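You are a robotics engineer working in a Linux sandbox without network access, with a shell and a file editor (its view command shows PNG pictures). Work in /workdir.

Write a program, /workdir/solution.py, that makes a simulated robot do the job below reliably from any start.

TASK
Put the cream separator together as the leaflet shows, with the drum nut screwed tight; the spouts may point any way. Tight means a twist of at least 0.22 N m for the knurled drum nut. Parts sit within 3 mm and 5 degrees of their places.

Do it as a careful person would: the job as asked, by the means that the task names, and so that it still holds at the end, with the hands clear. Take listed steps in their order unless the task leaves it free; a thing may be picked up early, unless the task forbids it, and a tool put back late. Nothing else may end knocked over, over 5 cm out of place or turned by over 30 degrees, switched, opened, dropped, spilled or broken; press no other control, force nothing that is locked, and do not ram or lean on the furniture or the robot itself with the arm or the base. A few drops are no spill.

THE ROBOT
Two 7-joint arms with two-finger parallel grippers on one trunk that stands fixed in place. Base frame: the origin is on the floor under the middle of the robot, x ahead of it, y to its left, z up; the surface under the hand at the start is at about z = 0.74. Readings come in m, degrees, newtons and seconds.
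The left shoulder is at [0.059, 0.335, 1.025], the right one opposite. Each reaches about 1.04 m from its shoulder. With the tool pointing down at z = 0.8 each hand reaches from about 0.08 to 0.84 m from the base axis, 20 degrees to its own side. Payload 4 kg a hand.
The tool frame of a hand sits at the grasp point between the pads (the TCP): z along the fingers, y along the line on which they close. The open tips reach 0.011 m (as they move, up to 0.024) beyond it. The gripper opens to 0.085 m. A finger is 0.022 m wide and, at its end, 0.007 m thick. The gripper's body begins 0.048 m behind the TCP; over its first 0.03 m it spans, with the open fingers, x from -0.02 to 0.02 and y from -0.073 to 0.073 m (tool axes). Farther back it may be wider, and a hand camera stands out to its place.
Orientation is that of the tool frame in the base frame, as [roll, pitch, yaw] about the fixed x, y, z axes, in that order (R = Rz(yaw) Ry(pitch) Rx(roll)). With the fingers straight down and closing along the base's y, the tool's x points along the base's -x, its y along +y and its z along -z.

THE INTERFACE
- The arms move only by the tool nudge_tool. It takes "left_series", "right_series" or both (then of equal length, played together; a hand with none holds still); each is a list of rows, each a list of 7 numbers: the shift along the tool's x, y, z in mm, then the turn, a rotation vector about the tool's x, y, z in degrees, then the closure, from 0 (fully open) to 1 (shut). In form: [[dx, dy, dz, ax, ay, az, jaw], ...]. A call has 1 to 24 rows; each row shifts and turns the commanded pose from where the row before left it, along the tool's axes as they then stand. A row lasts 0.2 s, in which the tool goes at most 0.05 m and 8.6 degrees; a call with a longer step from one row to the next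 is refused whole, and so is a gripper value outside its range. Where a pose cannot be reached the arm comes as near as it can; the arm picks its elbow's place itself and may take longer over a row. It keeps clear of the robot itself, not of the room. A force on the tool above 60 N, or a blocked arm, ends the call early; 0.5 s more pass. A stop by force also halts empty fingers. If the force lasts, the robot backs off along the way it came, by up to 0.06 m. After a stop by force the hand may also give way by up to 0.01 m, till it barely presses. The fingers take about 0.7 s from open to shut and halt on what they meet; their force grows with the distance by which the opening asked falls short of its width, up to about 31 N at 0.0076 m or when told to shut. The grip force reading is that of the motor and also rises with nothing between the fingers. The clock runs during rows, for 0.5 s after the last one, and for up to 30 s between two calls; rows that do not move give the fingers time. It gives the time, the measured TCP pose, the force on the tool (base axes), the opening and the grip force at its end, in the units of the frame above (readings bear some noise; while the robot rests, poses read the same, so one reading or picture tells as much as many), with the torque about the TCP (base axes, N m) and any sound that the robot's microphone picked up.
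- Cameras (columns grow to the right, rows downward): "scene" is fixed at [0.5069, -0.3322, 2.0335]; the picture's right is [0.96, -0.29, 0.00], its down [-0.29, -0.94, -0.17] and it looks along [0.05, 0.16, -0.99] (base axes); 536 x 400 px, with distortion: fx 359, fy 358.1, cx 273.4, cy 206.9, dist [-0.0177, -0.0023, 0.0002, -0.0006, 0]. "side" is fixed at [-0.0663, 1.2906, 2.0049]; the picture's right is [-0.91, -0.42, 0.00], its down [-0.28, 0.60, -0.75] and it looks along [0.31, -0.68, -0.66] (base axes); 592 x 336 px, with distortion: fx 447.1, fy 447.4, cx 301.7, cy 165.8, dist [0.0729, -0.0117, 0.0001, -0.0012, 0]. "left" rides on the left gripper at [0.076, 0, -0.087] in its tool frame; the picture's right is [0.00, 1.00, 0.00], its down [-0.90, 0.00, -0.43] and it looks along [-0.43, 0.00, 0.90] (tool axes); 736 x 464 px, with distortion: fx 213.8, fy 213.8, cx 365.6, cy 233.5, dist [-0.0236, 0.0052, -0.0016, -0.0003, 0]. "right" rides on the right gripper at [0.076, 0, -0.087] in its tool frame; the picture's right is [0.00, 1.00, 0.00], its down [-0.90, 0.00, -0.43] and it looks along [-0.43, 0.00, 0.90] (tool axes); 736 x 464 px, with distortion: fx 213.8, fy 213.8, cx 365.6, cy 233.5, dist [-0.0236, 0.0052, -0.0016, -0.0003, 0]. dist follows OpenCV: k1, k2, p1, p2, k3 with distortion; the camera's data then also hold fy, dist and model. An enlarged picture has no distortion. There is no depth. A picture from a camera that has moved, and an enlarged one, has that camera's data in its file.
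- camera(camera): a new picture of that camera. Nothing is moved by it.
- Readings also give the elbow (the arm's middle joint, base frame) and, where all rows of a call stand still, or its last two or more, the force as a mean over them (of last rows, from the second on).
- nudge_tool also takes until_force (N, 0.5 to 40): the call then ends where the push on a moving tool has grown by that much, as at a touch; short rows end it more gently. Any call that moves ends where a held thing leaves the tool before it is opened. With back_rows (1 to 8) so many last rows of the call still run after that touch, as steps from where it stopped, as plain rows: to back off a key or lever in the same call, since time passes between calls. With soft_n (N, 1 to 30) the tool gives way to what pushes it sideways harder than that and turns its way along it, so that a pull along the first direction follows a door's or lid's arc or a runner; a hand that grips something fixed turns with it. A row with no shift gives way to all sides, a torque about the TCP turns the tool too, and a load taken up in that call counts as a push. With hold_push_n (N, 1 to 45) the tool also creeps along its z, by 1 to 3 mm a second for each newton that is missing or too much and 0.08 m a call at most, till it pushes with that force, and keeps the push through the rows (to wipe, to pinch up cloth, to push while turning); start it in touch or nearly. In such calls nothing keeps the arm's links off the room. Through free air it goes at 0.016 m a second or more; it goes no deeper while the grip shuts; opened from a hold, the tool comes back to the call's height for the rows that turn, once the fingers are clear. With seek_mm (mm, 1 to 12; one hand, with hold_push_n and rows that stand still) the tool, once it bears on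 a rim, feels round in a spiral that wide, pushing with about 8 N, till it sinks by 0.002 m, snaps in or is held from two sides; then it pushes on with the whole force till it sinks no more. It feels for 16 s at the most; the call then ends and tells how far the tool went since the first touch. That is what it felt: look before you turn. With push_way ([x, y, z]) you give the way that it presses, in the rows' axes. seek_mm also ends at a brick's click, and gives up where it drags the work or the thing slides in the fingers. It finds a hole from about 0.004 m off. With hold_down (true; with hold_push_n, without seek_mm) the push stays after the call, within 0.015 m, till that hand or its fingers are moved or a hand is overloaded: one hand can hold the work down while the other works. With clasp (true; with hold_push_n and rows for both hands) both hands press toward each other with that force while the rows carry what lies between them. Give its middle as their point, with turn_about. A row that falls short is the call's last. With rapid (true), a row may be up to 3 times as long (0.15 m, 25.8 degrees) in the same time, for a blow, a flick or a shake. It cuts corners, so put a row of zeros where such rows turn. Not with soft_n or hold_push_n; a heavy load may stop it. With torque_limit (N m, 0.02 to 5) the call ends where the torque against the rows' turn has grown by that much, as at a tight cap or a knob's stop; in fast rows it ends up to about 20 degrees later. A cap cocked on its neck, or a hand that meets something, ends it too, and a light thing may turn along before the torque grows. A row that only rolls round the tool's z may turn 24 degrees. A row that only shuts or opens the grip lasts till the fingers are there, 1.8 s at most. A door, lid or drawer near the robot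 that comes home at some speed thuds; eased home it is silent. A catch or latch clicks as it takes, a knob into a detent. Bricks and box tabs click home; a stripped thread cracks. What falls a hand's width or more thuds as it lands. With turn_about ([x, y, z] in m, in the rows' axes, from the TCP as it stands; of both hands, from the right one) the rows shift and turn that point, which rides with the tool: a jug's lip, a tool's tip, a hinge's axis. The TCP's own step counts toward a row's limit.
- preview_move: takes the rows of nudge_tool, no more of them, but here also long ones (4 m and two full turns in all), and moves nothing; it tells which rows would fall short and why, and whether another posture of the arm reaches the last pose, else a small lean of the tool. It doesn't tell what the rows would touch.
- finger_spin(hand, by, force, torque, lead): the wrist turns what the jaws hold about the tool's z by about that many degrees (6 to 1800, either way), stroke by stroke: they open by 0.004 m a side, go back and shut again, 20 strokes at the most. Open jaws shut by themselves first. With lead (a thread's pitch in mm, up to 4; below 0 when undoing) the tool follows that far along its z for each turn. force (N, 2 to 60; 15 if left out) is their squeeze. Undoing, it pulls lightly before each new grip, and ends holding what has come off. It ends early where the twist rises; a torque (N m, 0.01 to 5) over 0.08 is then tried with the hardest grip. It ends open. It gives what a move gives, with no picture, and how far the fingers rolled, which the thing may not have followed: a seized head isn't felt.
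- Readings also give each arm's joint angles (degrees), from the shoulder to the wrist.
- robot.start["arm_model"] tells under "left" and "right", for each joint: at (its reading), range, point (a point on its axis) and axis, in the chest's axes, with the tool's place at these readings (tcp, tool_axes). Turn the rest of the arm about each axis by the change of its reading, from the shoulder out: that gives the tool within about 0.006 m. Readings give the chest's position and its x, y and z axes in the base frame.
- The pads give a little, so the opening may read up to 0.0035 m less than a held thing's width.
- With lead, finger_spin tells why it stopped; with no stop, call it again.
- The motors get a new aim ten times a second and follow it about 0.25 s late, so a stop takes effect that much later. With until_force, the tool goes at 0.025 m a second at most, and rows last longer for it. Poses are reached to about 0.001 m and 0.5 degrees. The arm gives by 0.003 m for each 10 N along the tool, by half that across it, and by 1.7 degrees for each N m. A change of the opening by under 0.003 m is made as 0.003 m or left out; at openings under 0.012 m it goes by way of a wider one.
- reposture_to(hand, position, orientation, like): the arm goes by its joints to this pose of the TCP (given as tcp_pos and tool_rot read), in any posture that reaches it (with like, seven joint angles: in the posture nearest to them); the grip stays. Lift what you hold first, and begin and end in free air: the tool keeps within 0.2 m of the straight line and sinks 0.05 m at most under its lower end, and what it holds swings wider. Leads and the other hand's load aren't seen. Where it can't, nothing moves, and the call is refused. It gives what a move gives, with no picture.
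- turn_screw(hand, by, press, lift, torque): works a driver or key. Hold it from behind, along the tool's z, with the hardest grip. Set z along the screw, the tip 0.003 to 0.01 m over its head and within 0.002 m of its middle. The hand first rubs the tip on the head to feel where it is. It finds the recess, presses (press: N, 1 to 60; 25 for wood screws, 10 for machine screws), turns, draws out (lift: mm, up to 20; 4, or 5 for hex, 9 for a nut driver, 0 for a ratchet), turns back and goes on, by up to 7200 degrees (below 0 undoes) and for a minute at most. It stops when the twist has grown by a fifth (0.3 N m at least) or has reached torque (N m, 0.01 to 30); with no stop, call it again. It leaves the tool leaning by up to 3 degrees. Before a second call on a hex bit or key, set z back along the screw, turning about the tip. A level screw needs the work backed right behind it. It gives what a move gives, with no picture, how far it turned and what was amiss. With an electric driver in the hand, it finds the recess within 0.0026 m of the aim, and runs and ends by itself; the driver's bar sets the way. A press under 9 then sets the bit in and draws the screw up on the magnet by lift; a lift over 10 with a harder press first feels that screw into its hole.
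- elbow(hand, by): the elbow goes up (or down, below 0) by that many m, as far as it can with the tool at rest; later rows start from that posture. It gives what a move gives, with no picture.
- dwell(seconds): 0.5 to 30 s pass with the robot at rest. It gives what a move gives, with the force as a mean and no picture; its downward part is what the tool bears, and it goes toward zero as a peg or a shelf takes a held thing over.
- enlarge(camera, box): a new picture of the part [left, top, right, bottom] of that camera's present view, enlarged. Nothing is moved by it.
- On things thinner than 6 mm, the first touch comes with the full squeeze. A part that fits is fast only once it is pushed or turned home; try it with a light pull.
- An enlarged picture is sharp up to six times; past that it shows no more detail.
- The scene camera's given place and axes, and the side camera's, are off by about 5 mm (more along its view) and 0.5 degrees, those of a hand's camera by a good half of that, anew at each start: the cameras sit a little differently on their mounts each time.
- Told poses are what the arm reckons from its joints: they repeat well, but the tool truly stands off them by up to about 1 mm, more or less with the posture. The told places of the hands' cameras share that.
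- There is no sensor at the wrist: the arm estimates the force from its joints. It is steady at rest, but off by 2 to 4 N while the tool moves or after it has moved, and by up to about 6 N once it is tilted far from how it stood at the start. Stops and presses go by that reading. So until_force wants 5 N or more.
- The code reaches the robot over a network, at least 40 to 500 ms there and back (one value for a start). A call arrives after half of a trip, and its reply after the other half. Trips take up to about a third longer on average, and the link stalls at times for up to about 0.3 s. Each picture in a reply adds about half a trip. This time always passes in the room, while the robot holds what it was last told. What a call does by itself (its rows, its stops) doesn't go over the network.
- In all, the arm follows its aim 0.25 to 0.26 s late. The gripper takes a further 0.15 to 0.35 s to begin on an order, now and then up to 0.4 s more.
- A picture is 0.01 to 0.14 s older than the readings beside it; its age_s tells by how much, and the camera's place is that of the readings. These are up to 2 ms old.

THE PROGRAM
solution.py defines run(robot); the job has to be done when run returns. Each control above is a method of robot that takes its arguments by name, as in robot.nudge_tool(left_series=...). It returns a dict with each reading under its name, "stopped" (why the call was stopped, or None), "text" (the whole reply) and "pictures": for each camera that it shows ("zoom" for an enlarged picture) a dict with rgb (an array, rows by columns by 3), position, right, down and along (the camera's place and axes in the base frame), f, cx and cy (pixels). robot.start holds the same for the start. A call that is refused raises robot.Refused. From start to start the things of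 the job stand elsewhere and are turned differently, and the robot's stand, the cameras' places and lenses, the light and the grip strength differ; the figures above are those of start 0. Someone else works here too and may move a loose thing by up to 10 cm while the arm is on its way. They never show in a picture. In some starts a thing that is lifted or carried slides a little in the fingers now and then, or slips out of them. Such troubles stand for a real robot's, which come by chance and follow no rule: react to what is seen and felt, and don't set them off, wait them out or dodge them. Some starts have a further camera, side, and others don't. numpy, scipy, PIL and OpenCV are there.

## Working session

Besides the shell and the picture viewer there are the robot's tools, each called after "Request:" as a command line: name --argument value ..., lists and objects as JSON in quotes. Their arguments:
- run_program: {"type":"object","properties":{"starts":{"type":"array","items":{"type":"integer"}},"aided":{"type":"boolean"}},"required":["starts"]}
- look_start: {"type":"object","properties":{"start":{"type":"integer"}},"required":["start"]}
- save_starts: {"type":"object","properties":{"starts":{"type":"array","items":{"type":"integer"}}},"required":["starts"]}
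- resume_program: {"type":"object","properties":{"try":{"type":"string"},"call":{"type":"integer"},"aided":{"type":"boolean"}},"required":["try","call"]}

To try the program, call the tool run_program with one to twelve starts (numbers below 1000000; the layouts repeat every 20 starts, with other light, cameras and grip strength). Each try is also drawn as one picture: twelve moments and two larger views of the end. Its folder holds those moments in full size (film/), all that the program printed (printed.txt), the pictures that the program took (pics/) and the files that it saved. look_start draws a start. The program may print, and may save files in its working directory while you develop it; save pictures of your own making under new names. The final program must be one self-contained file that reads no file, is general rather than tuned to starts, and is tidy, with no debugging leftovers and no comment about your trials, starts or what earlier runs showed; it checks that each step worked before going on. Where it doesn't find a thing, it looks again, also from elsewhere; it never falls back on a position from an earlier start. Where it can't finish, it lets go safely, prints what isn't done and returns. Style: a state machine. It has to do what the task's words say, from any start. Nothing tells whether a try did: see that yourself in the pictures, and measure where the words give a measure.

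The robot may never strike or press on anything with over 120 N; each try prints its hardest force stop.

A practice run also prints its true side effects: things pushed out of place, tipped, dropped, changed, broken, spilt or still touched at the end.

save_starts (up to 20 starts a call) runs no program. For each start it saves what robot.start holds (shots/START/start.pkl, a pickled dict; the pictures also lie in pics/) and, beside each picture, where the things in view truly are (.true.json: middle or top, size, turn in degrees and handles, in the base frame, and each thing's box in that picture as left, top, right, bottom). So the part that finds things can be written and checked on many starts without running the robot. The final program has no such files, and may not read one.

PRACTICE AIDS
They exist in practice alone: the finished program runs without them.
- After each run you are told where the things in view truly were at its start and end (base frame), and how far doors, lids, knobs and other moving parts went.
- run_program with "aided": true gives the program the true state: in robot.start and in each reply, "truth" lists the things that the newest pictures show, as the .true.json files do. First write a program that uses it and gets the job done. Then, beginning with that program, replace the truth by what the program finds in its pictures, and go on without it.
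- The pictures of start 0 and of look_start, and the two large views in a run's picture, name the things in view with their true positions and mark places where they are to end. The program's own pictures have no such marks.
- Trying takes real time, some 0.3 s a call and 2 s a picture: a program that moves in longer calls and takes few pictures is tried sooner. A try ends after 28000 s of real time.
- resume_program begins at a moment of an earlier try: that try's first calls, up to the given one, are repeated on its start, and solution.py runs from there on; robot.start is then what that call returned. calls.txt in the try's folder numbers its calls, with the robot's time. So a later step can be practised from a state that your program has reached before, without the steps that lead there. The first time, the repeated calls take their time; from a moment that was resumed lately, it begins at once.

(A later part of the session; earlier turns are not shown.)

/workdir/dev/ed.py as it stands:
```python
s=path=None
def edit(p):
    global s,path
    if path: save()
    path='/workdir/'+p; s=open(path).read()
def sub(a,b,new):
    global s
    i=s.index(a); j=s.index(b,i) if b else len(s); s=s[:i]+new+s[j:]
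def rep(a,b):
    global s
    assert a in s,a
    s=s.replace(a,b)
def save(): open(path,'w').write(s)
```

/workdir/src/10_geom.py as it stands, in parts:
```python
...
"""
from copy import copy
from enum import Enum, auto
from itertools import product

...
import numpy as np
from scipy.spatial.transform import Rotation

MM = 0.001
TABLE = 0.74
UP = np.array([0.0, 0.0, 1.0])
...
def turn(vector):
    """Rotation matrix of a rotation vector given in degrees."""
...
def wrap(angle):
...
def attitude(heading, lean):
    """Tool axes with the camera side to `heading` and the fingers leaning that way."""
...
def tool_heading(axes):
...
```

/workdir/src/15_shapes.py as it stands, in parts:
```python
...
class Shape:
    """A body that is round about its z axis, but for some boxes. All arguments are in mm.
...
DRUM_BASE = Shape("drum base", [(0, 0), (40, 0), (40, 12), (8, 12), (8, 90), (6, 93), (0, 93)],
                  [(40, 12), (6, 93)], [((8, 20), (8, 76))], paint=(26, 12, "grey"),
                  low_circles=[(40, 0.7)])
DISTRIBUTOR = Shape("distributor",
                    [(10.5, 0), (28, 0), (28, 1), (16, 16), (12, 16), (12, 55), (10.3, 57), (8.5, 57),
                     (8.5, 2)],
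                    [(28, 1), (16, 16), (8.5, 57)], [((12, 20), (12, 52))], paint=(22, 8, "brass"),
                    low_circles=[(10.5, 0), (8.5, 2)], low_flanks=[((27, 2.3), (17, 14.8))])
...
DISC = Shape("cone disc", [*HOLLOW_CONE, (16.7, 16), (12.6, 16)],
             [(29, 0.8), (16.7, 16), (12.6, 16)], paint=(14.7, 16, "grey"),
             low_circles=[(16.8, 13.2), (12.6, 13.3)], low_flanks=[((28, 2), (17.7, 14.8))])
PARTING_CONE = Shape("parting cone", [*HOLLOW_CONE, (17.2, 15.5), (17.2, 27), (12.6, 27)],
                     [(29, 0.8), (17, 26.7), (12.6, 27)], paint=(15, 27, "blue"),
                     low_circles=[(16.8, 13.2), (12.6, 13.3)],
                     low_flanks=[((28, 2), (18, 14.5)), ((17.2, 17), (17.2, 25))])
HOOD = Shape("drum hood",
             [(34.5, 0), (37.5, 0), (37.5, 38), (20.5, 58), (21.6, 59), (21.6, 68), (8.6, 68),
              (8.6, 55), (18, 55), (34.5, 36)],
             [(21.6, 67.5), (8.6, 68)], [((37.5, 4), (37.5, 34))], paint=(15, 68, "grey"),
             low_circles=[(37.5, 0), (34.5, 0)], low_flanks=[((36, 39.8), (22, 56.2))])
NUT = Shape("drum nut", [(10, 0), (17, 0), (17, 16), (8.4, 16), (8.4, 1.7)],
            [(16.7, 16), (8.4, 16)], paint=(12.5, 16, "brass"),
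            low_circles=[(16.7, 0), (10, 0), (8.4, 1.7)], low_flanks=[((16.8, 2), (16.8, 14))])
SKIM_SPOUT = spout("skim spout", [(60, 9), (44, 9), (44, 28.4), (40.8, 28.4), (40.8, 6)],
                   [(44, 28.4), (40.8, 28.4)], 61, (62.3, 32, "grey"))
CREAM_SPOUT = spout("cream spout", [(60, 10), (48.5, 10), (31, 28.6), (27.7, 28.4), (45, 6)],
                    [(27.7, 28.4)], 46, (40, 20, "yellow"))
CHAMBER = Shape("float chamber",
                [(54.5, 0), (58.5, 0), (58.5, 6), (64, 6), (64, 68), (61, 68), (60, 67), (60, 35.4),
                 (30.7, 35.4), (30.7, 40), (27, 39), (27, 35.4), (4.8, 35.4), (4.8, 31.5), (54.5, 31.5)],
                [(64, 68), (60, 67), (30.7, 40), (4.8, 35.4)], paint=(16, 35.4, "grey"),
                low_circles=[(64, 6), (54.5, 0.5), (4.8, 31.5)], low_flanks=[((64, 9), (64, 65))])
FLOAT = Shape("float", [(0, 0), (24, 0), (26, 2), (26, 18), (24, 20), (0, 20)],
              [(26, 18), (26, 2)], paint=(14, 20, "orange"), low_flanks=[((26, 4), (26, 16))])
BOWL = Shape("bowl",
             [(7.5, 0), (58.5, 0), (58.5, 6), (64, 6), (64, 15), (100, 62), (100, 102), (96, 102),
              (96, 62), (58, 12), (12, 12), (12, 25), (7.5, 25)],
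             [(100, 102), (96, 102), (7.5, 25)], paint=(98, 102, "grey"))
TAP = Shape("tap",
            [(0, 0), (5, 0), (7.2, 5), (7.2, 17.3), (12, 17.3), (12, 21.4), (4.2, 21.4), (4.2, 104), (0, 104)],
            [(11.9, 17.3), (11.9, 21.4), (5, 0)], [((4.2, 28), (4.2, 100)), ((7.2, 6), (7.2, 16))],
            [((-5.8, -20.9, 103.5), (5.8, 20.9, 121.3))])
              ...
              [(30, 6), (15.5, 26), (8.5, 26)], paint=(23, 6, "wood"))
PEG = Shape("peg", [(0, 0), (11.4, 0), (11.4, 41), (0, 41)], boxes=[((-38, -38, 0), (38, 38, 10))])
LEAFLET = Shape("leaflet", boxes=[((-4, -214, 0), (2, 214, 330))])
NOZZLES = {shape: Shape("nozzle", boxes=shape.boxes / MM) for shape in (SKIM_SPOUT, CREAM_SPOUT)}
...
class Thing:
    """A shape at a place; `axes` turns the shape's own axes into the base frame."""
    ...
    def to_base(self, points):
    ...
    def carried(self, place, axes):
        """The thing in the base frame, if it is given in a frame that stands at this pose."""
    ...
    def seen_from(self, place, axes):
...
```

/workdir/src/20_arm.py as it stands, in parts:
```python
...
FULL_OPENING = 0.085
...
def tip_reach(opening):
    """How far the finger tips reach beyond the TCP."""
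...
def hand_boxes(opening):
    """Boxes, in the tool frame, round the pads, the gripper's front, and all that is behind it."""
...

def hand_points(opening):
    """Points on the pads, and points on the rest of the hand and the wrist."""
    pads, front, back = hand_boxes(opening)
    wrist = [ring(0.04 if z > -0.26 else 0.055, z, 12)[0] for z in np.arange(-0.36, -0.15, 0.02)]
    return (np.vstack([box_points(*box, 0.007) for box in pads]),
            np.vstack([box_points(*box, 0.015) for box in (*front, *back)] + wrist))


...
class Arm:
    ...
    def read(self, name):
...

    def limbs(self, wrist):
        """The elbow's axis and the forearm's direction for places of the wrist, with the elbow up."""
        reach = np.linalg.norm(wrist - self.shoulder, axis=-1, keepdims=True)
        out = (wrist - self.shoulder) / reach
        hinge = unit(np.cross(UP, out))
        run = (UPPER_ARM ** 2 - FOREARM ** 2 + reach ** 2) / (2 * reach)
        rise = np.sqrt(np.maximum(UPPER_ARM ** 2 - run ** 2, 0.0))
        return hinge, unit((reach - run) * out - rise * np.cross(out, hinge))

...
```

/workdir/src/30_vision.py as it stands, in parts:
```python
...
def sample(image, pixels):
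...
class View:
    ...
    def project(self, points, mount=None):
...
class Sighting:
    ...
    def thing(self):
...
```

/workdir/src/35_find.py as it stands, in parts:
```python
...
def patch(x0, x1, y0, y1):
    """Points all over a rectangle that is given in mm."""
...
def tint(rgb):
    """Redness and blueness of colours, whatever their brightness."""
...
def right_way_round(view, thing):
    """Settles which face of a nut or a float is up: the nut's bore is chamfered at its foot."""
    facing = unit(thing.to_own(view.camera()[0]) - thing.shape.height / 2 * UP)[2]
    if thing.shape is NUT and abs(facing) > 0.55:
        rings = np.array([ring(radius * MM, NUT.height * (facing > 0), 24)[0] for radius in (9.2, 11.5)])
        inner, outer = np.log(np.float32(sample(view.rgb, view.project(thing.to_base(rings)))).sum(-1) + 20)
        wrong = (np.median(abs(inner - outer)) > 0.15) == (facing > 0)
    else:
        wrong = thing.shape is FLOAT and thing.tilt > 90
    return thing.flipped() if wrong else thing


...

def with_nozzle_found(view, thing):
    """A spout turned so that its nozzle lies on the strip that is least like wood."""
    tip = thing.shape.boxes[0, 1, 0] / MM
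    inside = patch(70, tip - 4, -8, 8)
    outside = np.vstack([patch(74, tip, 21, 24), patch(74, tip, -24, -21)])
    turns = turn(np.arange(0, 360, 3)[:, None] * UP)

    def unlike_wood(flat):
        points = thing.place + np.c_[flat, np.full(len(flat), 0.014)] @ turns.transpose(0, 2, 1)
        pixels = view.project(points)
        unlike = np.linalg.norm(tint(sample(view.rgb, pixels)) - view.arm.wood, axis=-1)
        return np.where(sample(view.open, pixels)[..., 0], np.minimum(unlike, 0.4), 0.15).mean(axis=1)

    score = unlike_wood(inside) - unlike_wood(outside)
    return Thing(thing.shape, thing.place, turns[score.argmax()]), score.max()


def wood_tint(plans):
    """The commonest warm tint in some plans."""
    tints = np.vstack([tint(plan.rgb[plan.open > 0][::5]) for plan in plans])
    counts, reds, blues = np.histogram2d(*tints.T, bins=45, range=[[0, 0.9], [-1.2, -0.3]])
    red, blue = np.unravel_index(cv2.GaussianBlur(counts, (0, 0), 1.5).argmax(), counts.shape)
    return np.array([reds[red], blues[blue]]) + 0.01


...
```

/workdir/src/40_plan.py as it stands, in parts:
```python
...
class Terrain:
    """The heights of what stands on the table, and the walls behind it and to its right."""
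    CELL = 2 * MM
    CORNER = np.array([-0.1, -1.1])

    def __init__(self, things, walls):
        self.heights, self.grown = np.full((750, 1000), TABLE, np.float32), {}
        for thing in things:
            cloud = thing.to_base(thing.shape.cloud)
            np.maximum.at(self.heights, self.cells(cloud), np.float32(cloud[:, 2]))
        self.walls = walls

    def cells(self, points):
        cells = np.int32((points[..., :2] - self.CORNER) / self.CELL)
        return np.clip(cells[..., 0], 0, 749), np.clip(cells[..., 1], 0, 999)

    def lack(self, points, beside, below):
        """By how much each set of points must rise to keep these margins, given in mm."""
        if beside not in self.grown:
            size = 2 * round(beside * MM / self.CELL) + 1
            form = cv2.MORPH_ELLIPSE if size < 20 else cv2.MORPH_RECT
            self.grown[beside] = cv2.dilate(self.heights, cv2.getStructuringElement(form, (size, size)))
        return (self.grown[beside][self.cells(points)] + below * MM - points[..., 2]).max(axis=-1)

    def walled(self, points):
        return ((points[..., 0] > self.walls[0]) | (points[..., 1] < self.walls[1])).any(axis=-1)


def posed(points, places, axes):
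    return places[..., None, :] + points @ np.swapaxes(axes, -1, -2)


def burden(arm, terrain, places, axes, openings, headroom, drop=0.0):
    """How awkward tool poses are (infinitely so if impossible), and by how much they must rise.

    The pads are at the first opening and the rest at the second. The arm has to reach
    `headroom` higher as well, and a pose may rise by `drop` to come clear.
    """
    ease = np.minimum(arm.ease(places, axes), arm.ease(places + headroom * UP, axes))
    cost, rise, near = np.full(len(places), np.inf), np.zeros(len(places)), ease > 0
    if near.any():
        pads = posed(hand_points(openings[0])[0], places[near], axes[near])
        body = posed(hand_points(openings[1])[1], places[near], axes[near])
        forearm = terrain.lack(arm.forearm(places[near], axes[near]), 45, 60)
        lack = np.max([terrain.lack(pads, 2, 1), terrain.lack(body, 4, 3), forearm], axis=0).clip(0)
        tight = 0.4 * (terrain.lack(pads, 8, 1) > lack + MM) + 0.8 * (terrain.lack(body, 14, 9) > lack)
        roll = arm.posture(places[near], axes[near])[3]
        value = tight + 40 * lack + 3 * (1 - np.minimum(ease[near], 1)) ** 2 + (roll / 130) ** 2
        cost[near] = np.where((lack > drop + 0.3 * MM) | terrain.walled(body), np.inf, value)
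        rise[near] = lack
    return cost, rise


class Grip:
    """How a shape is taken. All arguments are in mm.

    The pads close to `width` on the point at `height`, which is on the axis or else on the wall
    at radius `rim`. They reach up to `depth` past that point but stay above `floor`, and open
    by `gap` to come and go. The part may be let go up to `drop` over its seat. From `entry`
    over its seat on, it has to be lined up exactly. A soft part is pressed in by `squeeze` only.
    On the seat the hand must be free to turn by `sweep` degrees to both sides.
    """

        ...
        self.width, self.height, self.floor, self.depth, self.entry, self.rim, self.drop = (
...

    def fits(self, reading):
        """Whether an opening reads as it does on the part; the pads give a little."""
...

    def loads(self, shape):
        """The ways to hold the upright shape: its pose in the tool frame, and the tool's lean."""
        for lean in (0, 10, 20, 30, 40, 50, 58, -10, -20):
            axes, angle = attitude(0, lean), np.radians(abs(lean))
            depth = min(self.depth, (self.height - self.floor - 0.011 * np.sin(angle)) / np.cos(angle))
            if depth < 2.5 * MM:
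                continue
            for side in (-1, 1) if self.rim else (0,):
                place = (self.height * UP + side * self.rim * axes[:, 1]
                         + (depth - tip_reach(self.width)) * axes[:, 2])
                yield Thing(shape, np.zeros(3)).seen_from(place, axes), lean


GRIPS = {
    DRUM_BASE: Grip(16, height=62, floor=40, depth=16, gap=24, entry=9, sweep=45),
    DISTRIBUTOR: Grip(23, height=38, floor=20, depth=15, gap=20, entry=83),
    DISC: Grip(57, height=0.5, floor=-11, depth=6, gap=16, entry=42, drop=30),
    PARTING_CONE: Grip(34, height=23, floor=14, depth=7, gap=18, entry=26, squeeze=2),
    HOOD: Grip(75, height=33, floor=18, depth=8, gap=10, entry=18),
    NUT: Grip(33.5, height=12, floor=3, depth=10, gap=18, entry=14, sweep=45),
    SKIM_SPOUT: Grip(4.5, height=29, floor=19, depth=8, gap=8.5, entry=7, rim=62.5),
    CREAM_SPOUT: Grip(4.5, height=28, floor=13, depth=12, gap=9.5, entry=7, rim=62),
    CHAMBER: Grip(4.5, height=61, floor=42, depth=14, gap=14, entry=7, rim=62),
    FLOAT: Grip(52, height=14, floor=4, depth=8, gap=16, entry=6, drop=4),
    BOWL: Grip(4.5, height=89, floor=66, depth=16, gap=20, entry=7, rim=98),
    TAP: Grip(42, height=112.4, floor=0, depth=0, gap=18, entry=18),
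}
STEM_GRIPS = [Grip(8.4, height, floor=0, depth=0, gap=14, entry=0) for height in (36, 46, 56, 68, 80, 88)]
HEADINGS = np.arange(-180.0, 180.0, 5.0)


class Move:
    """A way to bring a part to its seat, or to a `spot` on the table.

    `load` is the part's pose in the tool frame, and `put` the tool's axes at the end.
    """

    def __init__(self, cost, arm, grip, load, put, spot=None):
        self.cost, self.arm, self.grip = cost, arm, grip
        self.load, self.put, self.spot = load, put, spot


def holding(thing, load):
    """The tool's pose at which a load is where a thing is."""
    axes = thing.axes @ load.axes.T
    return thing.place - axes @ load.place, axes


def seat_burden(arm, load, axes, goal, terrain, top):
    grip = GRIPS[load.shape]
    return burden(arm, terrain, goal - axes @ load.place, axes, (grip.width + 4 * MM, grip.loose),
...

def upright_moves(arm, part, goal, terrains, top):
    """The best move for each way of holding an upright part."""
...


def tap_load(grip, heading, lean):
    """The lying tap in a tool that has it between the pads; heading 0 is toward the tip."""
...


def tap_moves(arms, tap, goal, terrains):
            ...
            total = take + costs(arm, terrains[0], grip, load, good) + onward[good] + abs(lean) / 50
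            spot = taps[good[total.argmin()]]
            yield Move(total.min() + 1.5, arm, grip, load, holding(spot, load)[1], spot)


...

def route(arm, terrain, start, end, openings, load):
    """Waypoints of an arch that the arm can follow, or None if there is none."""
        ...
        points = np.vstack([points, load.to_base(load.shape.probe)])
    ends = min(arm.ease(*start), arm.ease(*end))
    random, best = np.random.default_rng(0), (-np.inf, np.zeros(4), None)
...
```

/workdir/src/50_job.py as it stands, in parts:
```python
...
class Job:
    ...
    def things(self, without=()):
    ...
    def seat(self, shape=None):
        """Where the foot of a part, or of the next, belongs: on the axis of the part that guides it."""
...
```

View /workdir/dev/o.png

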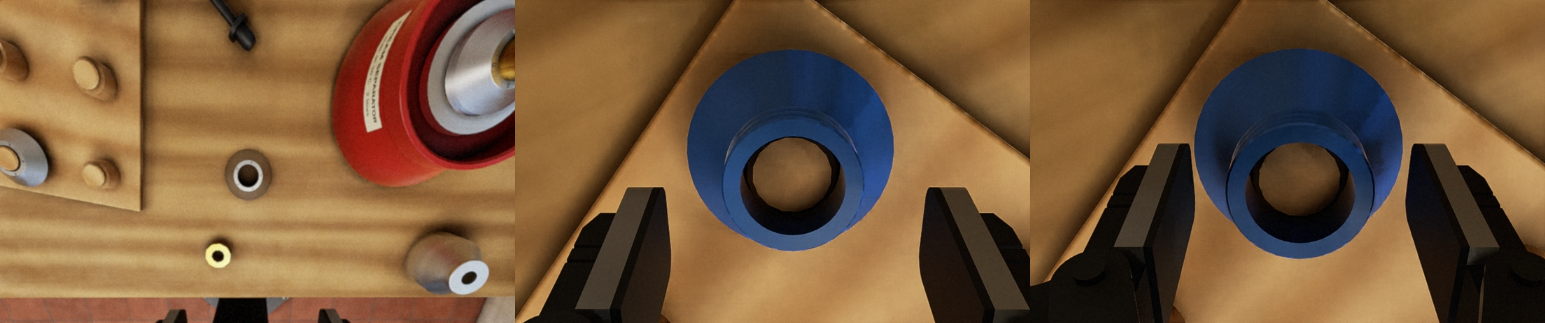

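```bash
cd /workdir && cat > /tmp/e.py <<'E'
exec(open('/workdir/dev/ed.py').read())
edit('src/10_geom.py')
rep("from scipy.spatial.transform","from scipy.spatial import KDTree\nfrom scipy.spatial.transform")
rep("from copy import copy\n","from contextlib import suppress\nfrom copy import copy\n")
rep("from itertools","from functools import lru_cache\nfrom itertools")
edit('src/15_shapes.py')
sub('PEG = Shape','LEAFLET =','''PEG = Shape("peg", [(0, 0), (14.5, 0), (14.5, 36), (11.4, 36), (11.4, 41), (0, 41)], [(11, 41), (14.5, 36)],
            boxes=[((-38, -38, 0), (38, 38, 10))], paint=(5, 41, "wood"))
''')
edit('src/20_arm.py')
rep('''def hand_points(opening):''','''def hand_touches(points, opening, margin):
    """Whether any of some points, given in the tool frame, comes within a margin of the hand."""
    points = np.reshape(points, (-1, 3))
    return any(((points > low - margin) & (points < high + margin)).all(axis=1).any()
               for low, high in np.vstack(hand_boxes(opening)))


@lru_cache(maxsize=64)
def hand_points(opening):''')
rep('''    def limbs(self, wrist):''','''    def body(self, load):
        """Points on the hand and on a load in it, in the tool frame."""
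        loads = [load.to_base(load.shape.probe)] if load else []
        return np.vstack([*hand_points(self.opening), *hand_points(self.width), *loads])

    def limbs(self, wrist):''')
edit('src/35_find.py')
rep("> 0.15) == (facing","> 0.25) == (facing")
sub('def with_nozzle_found','def wood_tint','''def with_nozzle_found(view, thing):
    """A spout turned so that its nozzle lies on the strip that is least like wood."""
    tip = thing.shape.boxes[0, 1, 0] / MM
    inside = patch(70, tip - 4, -8, 8)
    outside = np.vstack([patch(74, tip, 21, 24), patch(74, tip, -24, -21)])
    turns = thing.axes @ turn(np.arange(0, 360, 3)[:, None] * UP)

    def unlike_wood(flat):
        points = thing.place + np.c_[flat, np.full(len(flat), 0.014)] @ turns.transpose(0, 2, 1)
        pixels = view.project(points)
        unlike = np.linalg.norm(tint(sample(view.rgb, pixels)) - view.arm.wood, axis=-1)
        return np.where(sample(view.open, pixels)[..., 0], np.minimum(unlike, 0.4), 0.15).mean(axis=1)

    score = unlike_wood(inside) - unlike_wood(outside)
    return Thing(thing.shape, thing.place, turns[score.argmax()]), score.max()


''')
edit('src/40_plan.py')
rep('''    """The heights of what stands on the table, and the walls behind it and to its right."""''',
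    '''    """The heights of what stands on the table, the walls behind and beside it, and the other hand."""''')
rep("def __init__(self, things, walls):","def __init__(self, things, walls, hand=None):")
rep("        self.walls = walls\n","        self.walls, self.hand = walls, None if hand is None else KDTree(hand)\n")
sub("    def walled(self","def posed(",'''    def barred(self, points):
        """Which sets of points reach into a wall or close to the other hand."""
        barred = ((points[..., 0] > self.walls[0]) | (points[..., 1] < self.walls[1])).any(axis=-1)
        if self.hand is not None:
            gaps = self.hand.query(points[..., ::5, :], distance_upper_bound=0.025)[0]
            barred |= np.isfinite(gaps).any(axis=-1)
        return barred


''')
s=s.replace("terrain.walled(","terrain.barred(")
sub("    On the seat the hand must","    def fits(",'''    On the seat the hand must be free to turn by `sweep` degrees to both sides. A part that is
    pinched by a sloping wall tips by `cock` degrees.
    """

    def __init__(self, width, height, depth, gap, floor=None, entry=0, rim=0, drop=0, squeeze=99,
                 sweep=0, cock=0):
        self.width, self.height, self.depth, self.entry, self.rim, self.drop = (
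            np.array([width, height, depth, entry, rim, drop]) * MM)
        self.floor = None if floor is None else floor * MM
        self.opening = min((width + gap) * MM, FULL_OPENING)
        self.closed, self.sweep, self.cock = max(width - squeeze, 0) * MM, sweep, cock
        self.loose = min(self.opening, self.width + 10 * MM)

''')
sub("    def loads(self, shape)","HEADINGS =",'''    def loads(self, shape):
        """The ways to hold a shape: its pose in the tool frame, and the tool's lean from its axis.

        A grip without a floor may be made from any side on which the open hand is clear.
        """
        leans = range(-165, 181, 15) if self.floor is None else (0, 10, 20, 30, 40, 50, 58, -10, -20)
        for lean, side in product(leans, (-1, 1) if self.rim else (0,)):
            axes, angle, depth = attitude(0, lean), np.radians(abs(lean)), self.depth
            if self.floor is not None:
                depth = min(depth, (self.height - self.floor - 0.011 * np.sin(angle)) / np.cos(angle))
            place = self.height * UP + side * self.rim * axes[:, 1] + (depth - tip_reach(self.width)) * axes[:, 2]
            load = Thing(shape, np.zeros(3)).seen_from(place, axes)
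            if depth >= 2.5 * MM and (self.floor is not None or not hand_touches(
                    load.to_base(shape.cloud), self.opening, 0.4 * MM)):
                yield load, lean

    def closed_on(self, load):
        """Where a load is once the fingers have closed."""
        pivot = load.to_base((self.height - self.depth) * UP) * [1, 0.5, 1]
        rotation = turn([np.sign(-load.place[1]) * self.cock, 0, 0])
        return Thing(load.shape, pivot + rotation @ (load.place - pivot), rotation @ load.axes)


GRIPS = {
    DRUM_BASE: Grip(16, height=62, depth=16, gap=24, floor=40, entry=9, sweep=45),
    DISTRIBUTOR: Grip(23, height=38, depth=15, gap=20, floor=20, entry=83),
    DISC: Grip(57, height=0.5, depth=6, gap=16, floor=-11, entry=42, drop=30),
    PARTING_CONE: Grip(33.5, height=23, depth=7, gap=18, floor=14, entry=26, squeeze=5),
    HOOD: Grip(75, height=33, depth=8, gap=10, floor=18, entry=18),
    NUT: Grip(33.5, height=12, depth=10, gap=18, floor=3, entry=14, sweep=45),
    SKIM_SPOUT: Grip(4.5, height=29, depth=8, gap=8.5, floor=19, entry=7, rim=62.5),
    CREAM_SPOUT: Grip(4.5, height=28, depth=12, gap=9.5, floor=13, entry=7, rim=62),
    CHAMBER: Grip(4.5, height=61, depth=14, gap=14, floor=42, entry=7, rim=62),
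    FLOAT: Grip(52, height=14, depth=8, gap=16, floor=4, entry=6, drop=4),
    BOWL: Grip(4.5, height=89, depth=16, gap=20, floor=66, entry=7, rim=98),
    TAP: Grip(42, height=112.4, depth=0, gap=18, entry=18),
}
STEM_GRIPS = [Grip(8.4, height, depth=0, gap=14) for height in (36, 46, 56, 68, 80, 88)]
# Further grips, for parts that have fallen.
RESCUE_GRIPS = {
    DRUM_BASE: [Grip(16, height=33, depth=12, gap=24), Grip(16, height=76, depth=8, gap=24)],
    DISTRIBUTOR: [Grip(23, height=28, depth=8, gap=20), Grip(23, height=50, depth=7, gap=20)],
    DISC: [Grip(57, height=0.5, depth=6, gap=16), Grip(10, height=16, depth=5, gap=11, rim=14, drop=30, cock=23)],
    PARTING_CONE: [Grip(57, height=0.5, depth=6, gap=16, squeeze=5), Grip(33.5, height=23, depth=6, gap=18, squeeze=5)],
    HOOD: [Grip(75, height=14, depth=8, gap=10)],
    NUT: [Grip(33.5, height=8, depth=4, gap=18)],
    SKIM_SPOUT: [Grip(4.5, height=1.5, depth=3, gap=10, rim=56.5)],
    CREAM_SPOUT: [Grip(4.5, height=1.5, depth=3, gap=10, rim=56.5)],
    CHAMBER: [Grip(9.5, height=12, depth=6, gap=14, rim=59.3)],
    FLOAT: [Grip(52, height=10, depth=5, gap=16)],
    BOWL: [],
}
''')
sub("class Move:","def holding(",'''class Move:
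    """A way to handle a part; `load` is the part's pose in the tool frame.

    It ends on the part's seat with the tool's axes as `put`, or with the part at `spot`. That is
    in the air if the other hand takes the part over there for the move `onward`. With neither
    of the two, the end is chosen once the part is in the hand.
    """

    def __init__(self, cost, arm, grip, load, put=None, spot=None, onward=None):
        self.cost, self.arm, self.grip, self.load = cost, arm, grip, load
        self.put, self.spot, self.onward = put, spot, onward


def cheapest(moves):
    """The possible ones of some moves, the least awkward first."""
    return sorted((move for move in moves if np.isfinite(move.cost)), key=lambda move: move.cost)


''')
sub("def upright_moves","def tap_load",'''def take_burden(arm, part, grip, load, lean, terrain):
    """The tool's places and axes all round a part for a way of holding it, and their burdens."""
    axes = part.axes @ attitude(HEADINGS, lean)
    places, cost = part.place - axes @ load.place, np.full(len(axes), np.inf)
    level_jaws = (abs(axes[:, 2, 1]) < 0.22) & (axes[:, 2, 2] < -0.4)
    cost[level_jaws] = burden(arm, terrain, places[level_jaws], axes[level_jaws], (grip.opening,) * 2, 0.08)[0]
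    return places, axes, cost + 4 * abs(axes[:, 2, 1])


def seating_moves(arm, part, goal, terrains, top):
    """For each way of holding a part, the best move that brings it straight to its seat."""
    grip = GRIPS[part.shape]
    for load, lean in grip.loads(part.shape):
        places, axes, take = take_burden(arm, part, grip, load, lean, terrains[0])
        if np.isinf(take).all():
            continue
        ends, span = attitude(HEADINGS, lean), grip.sweep // 5
        put = seat_burden(arm, load, ends, goal, terrains[1], top)
        put = np.max([np.roll(put, k) for k in range(-span, span + 1)], axis=0)
        total = take[:, None] + put + abs(wrap(tool_heading(axes)[:, None] - HEADINGS)) / 400
        first, second = np.unravel_index(total.argmin(), total.shape)
        yield Move(total[first, second] + abs(lean) / 50 + 0.3 * (lean < 0), arm, grip,
                   part.seen_from(places[first], axes[first]), ends[second])


def all_loads(shape):
    return [(grip, load, lean) for grip in (GRIPS[shape], *RESCUE_GRIPS[shape]) for load, lean in grip.loads(shape)]


def pick_ups(arm, part, terrain):
    """For each way of holding a part, however it lies, the best move that only picks it up."""
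    for grip, load, lean in all_loads(part.shape):
        places, axes, cost = take_burden(arm, part, grip, load, lean, terrain)
        best = cost.argmin()
        yield Move(cost[best] + 3 * (1 + axes[best, 2, 2]) + bool(grip.cock), arm, grip,
                   part.seen_from(places[best], axes[best]))


class Stands:
    """Upright poses in which a part can be left, each with the cost of going on from there."""

    def __init__(self, spots, terrain):
        poses = [(cost, Thing(spot.shape, spot.place, turn(heading * UP)))
                 for cost, spot in spots for heading in HEADINGS[::3]]
        poses = [(cost, thing) for cost, thing in poses if thing.shape not in NOZZLES
                 or terrain.lack(thing.to_base(thing.shape.probe), 12, 0) < 2 * MM]
        self.costs, self.things, self.terrain = [c for c, _ in poses], [t for _, t in poses], terrain

    def move(self, arm, grip, load):
        """The best move that leaves a load standing."""
        if not self.things:
            return Move(np.inf, arm, grip, load)
        axes = np.array([thing.axes for thing in self.things]) @ load.axes.T
        places = np.array([thing.place for thing in self.things]) - axes @ load.place
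        cost = self.costs + 2 * (1 + axes[:, 2, 2]) + burden(
            arm, self.terrain, places, axes, (grip.width + 4 * MM, grip.opening), 0.06, grip.drop)[0]
        return Move(cost.min(), arm, grip, load, spot=self.things[cost.argmin()])


def passes_by(grip, load, other_grip, other_load):
    """Whether an open hand comes to its load along its fingers, clear of that and of the other hand."""
    place, axes = holding(load, other_load)
    other = place + np.vstack(hand_points(other_grip.width)) @ axes.T
    backs = np.array([0, 0.01, 0.02, 0.035, 0.05, 0.07])[:, None, None] * UP
    return not (hand_touches(other + backs, grip.opening, 3 * MM)
                or hand_touches(load.to_base(load.shape.probe) + backs, grip.opening, 0.4 * MM))


def handovers(giver, taker, grip, load, stands):
    """Moves that pass a load in the air to the other hand, which can then leave it standing."""
    random, terrain = np.random.default_rng(0), stands.terrain
    axes = Rotation.from_quat(random.normal(size=(6000, 4))).as_matrix()
    places = random.uniform([0.38, -0.2, 0.88], [0.66, 0.2, 1.15], (6000, 3))

    def ease(arm, places, axes):
        return np.min([arm.ease(places, axes), arm.ease(places - RETREAT * axes[..., 2], axes),
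                       0.6 - 3 * arm.outward * axes[:, 1, 2], np.ones(len(axes))], axis=0)

    def clear(points, places, axes):
        return terrain.lack(posed(points[::7], places, axes), 20, 40) < 0

    easy = ease(giver, places, axes) > 0.5
    easy[easy] = clear(giver.body(load), places[easy], axes[easy])
    places, axes = places[easy], axes[easy]
    cost = 3 * (1 - ease(giver, places, axes)) + 3 * (places[:, 2] - TABLE)
    for other_grip, other_load, _ in all_loads(load.shape):
        onward = stands.move(taker, other_grip, other_load)
        for azimuth in range(0, 360, 15) if np.isfinite(onward.cost) and not other_grip.cock else ():
            turned = Thing(load.shape, other_load.place, other_load.axes @ turn(azimuth * UP))
            shift, rotation = holding(load, turned)
            if rotation[2, 2] > 0.3 or not (passes_by(other_grip, turned, grip, load)
                                            and passes_by(grip, load, other_grip, turned)):
                continue
            ends, end_axes = places + axes @ shift, axes @ rotation
            room = ease(taker, ends, end_axes)
            usable = room > 0.3
            usable[usable] = clear(taker.body(None), ends[usable], end_axes[usable])
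            total = np.where(usable, cost + 3 * (1 - room), np.inf) + onward.cost + rotation[2, 2]
            for best in np.argsort(total)[:2]:
                yield Move(total[best], giver, grip, load, spot=load.carried(places[best], axes[best]),
                           onward=Move(onward.cost, taker, other_grip, turned))


''')
rep("HEADINGS = np.arange(-180.0, 180.0, 5.0)\n","HEADINGS = np.arange(-180.0, 180.0, 5.0)\nRETREAT = 0.09\n")
rep("            yield Move(total.min() + 1.5, arm, grip, load, holding(spot, load)[1], spot)","            yield Move(total.min() + 1.5, arm, grip, load, spot=spot)")
rep("            spot = taps[good[total.argmin()]]\n            yield Move(total.min() + 1.5, arm, grip, load, spot=spot)","            yield Move(total.min() + 1.5, arm, grip, load, spot=taps[good[total.argmin()]])")
sub("def route(","    ends = min(",'''def route(arm, terrain, start, end, load):
    """Waypoints of an arch that the arm can follow with a load, or None if there is none."""
    points = arm.body(load)
''')
save()
E
python3 /tmp/e.py; cat dev/t17.py
```

```text
"""offline walk through all routes of a layout"""
exec(open('/workdir/dev/t11.py').read())
def setpose(j,a,p,ax): j.readings[a.side+'_tcp_pos']=p; j.readings[a.side+'_tool_rot']=Rotation.from_matrix(ax).as_euler('xyz',degrees=True)
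def go(j,a,p,ax,tag,out):
    t0=time.time(); W=route(a,j.terrain(),(a.place,a.axes),(p,ax),(a.opening,a.width),a.load); t0=time.time()-t0
    if W is None: out.append('NO WAY '+tag); setpose(j,a,p,ax); return
    P,T=map(np.array,zip(*W)); e=a.ease(P,T); 
    tilt=max(a.load.carried(q,t).tilt for q,t in zip(P,T)) if a.load and a.load.shape is not TAP else 0
    wall=j.terrain().walled(posed(hand_points(a.opening)[1],P,T)).any()
    rows=sum(len(line(u,v)) for u,v in zip([(a.place,a.axes),*zip(P,T)],zip(P,T))); ROWS.append(rows)
    assert np.linalg.norm((P[-1]-p)[:2])<1e-6 and np.allclose(T[-1],ax,atol=1e-6),(P[-1],p)
    if e.min()<0.0 or tilt>35 or wall or t0>1.2: out.append('%.0fs %s %s e%.2f@%d/%d t%d%s'%(t0,tag,a.side[0],e.min(),e.argmin(),len(e),tilt,' WALL'*int(wall)))
    setpose(j,a,p,ax)
for run in sys.argv[1:]:
    d=[s for n,s in LOG[run]['snaps'] if n=='CHOOSE'][0]; j=job(d); out=[]; ROWS=[]
    while len(j.stack)<len(STEPS):
        shape=ORDER[len(j.stack)]; n=shape.name.split()[-1][:4]
        if not [t for t in j.loose if t.shape is shape]: j.stack.append(Thing(shape,j.seat())); continue
        try: j.choose()
        except Trouble: out.append('INFEASIBLE '+n); break
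        m=j.move; a=m.arm; n=j.part.shape.name.split()[-1][:4]
        if n=='tap': out.append('%d '%len(j.stack)+desc(j))
        for o in j.arms:
            if o is not a and o.miss(*j.rest_pose(o))[0]>0.05: go(j,o,*j.rest_pose(o),'park',out)
        a.opening=m.grip.opening; p,ax=holding(j.part,m.load); go(j,a,p+0.03*UP,ax,'to '+n,out)
        j.loose.remove(j.part); a.load=m.load; a.opening=m.grip.closed; j.readings[a.side+'_grip_width']=m.grip.width; setpose(j,a,p+0.012*UP,ax)
        p,ax=holding(m.spot,a.load) if m.spot else j.seated_pose(a,m.put); go(j,a,p,ax,'with '+n,out)
        if m.spot: j.loose.append(m.spot)
        else: j.stack.append(Thing(shape,j.seat(),a.held.axes))
        a.load=None; a.opening=m.grip.loose; setpose(j,a,p+0.035*UP,ax)
    for o in j.arms: go(j,o,*j.rest_pose(o),'park',out)
    print(run[5:],'rows %.0f'%np.mean(ROWS),' | '.join(out),flush=True)
```

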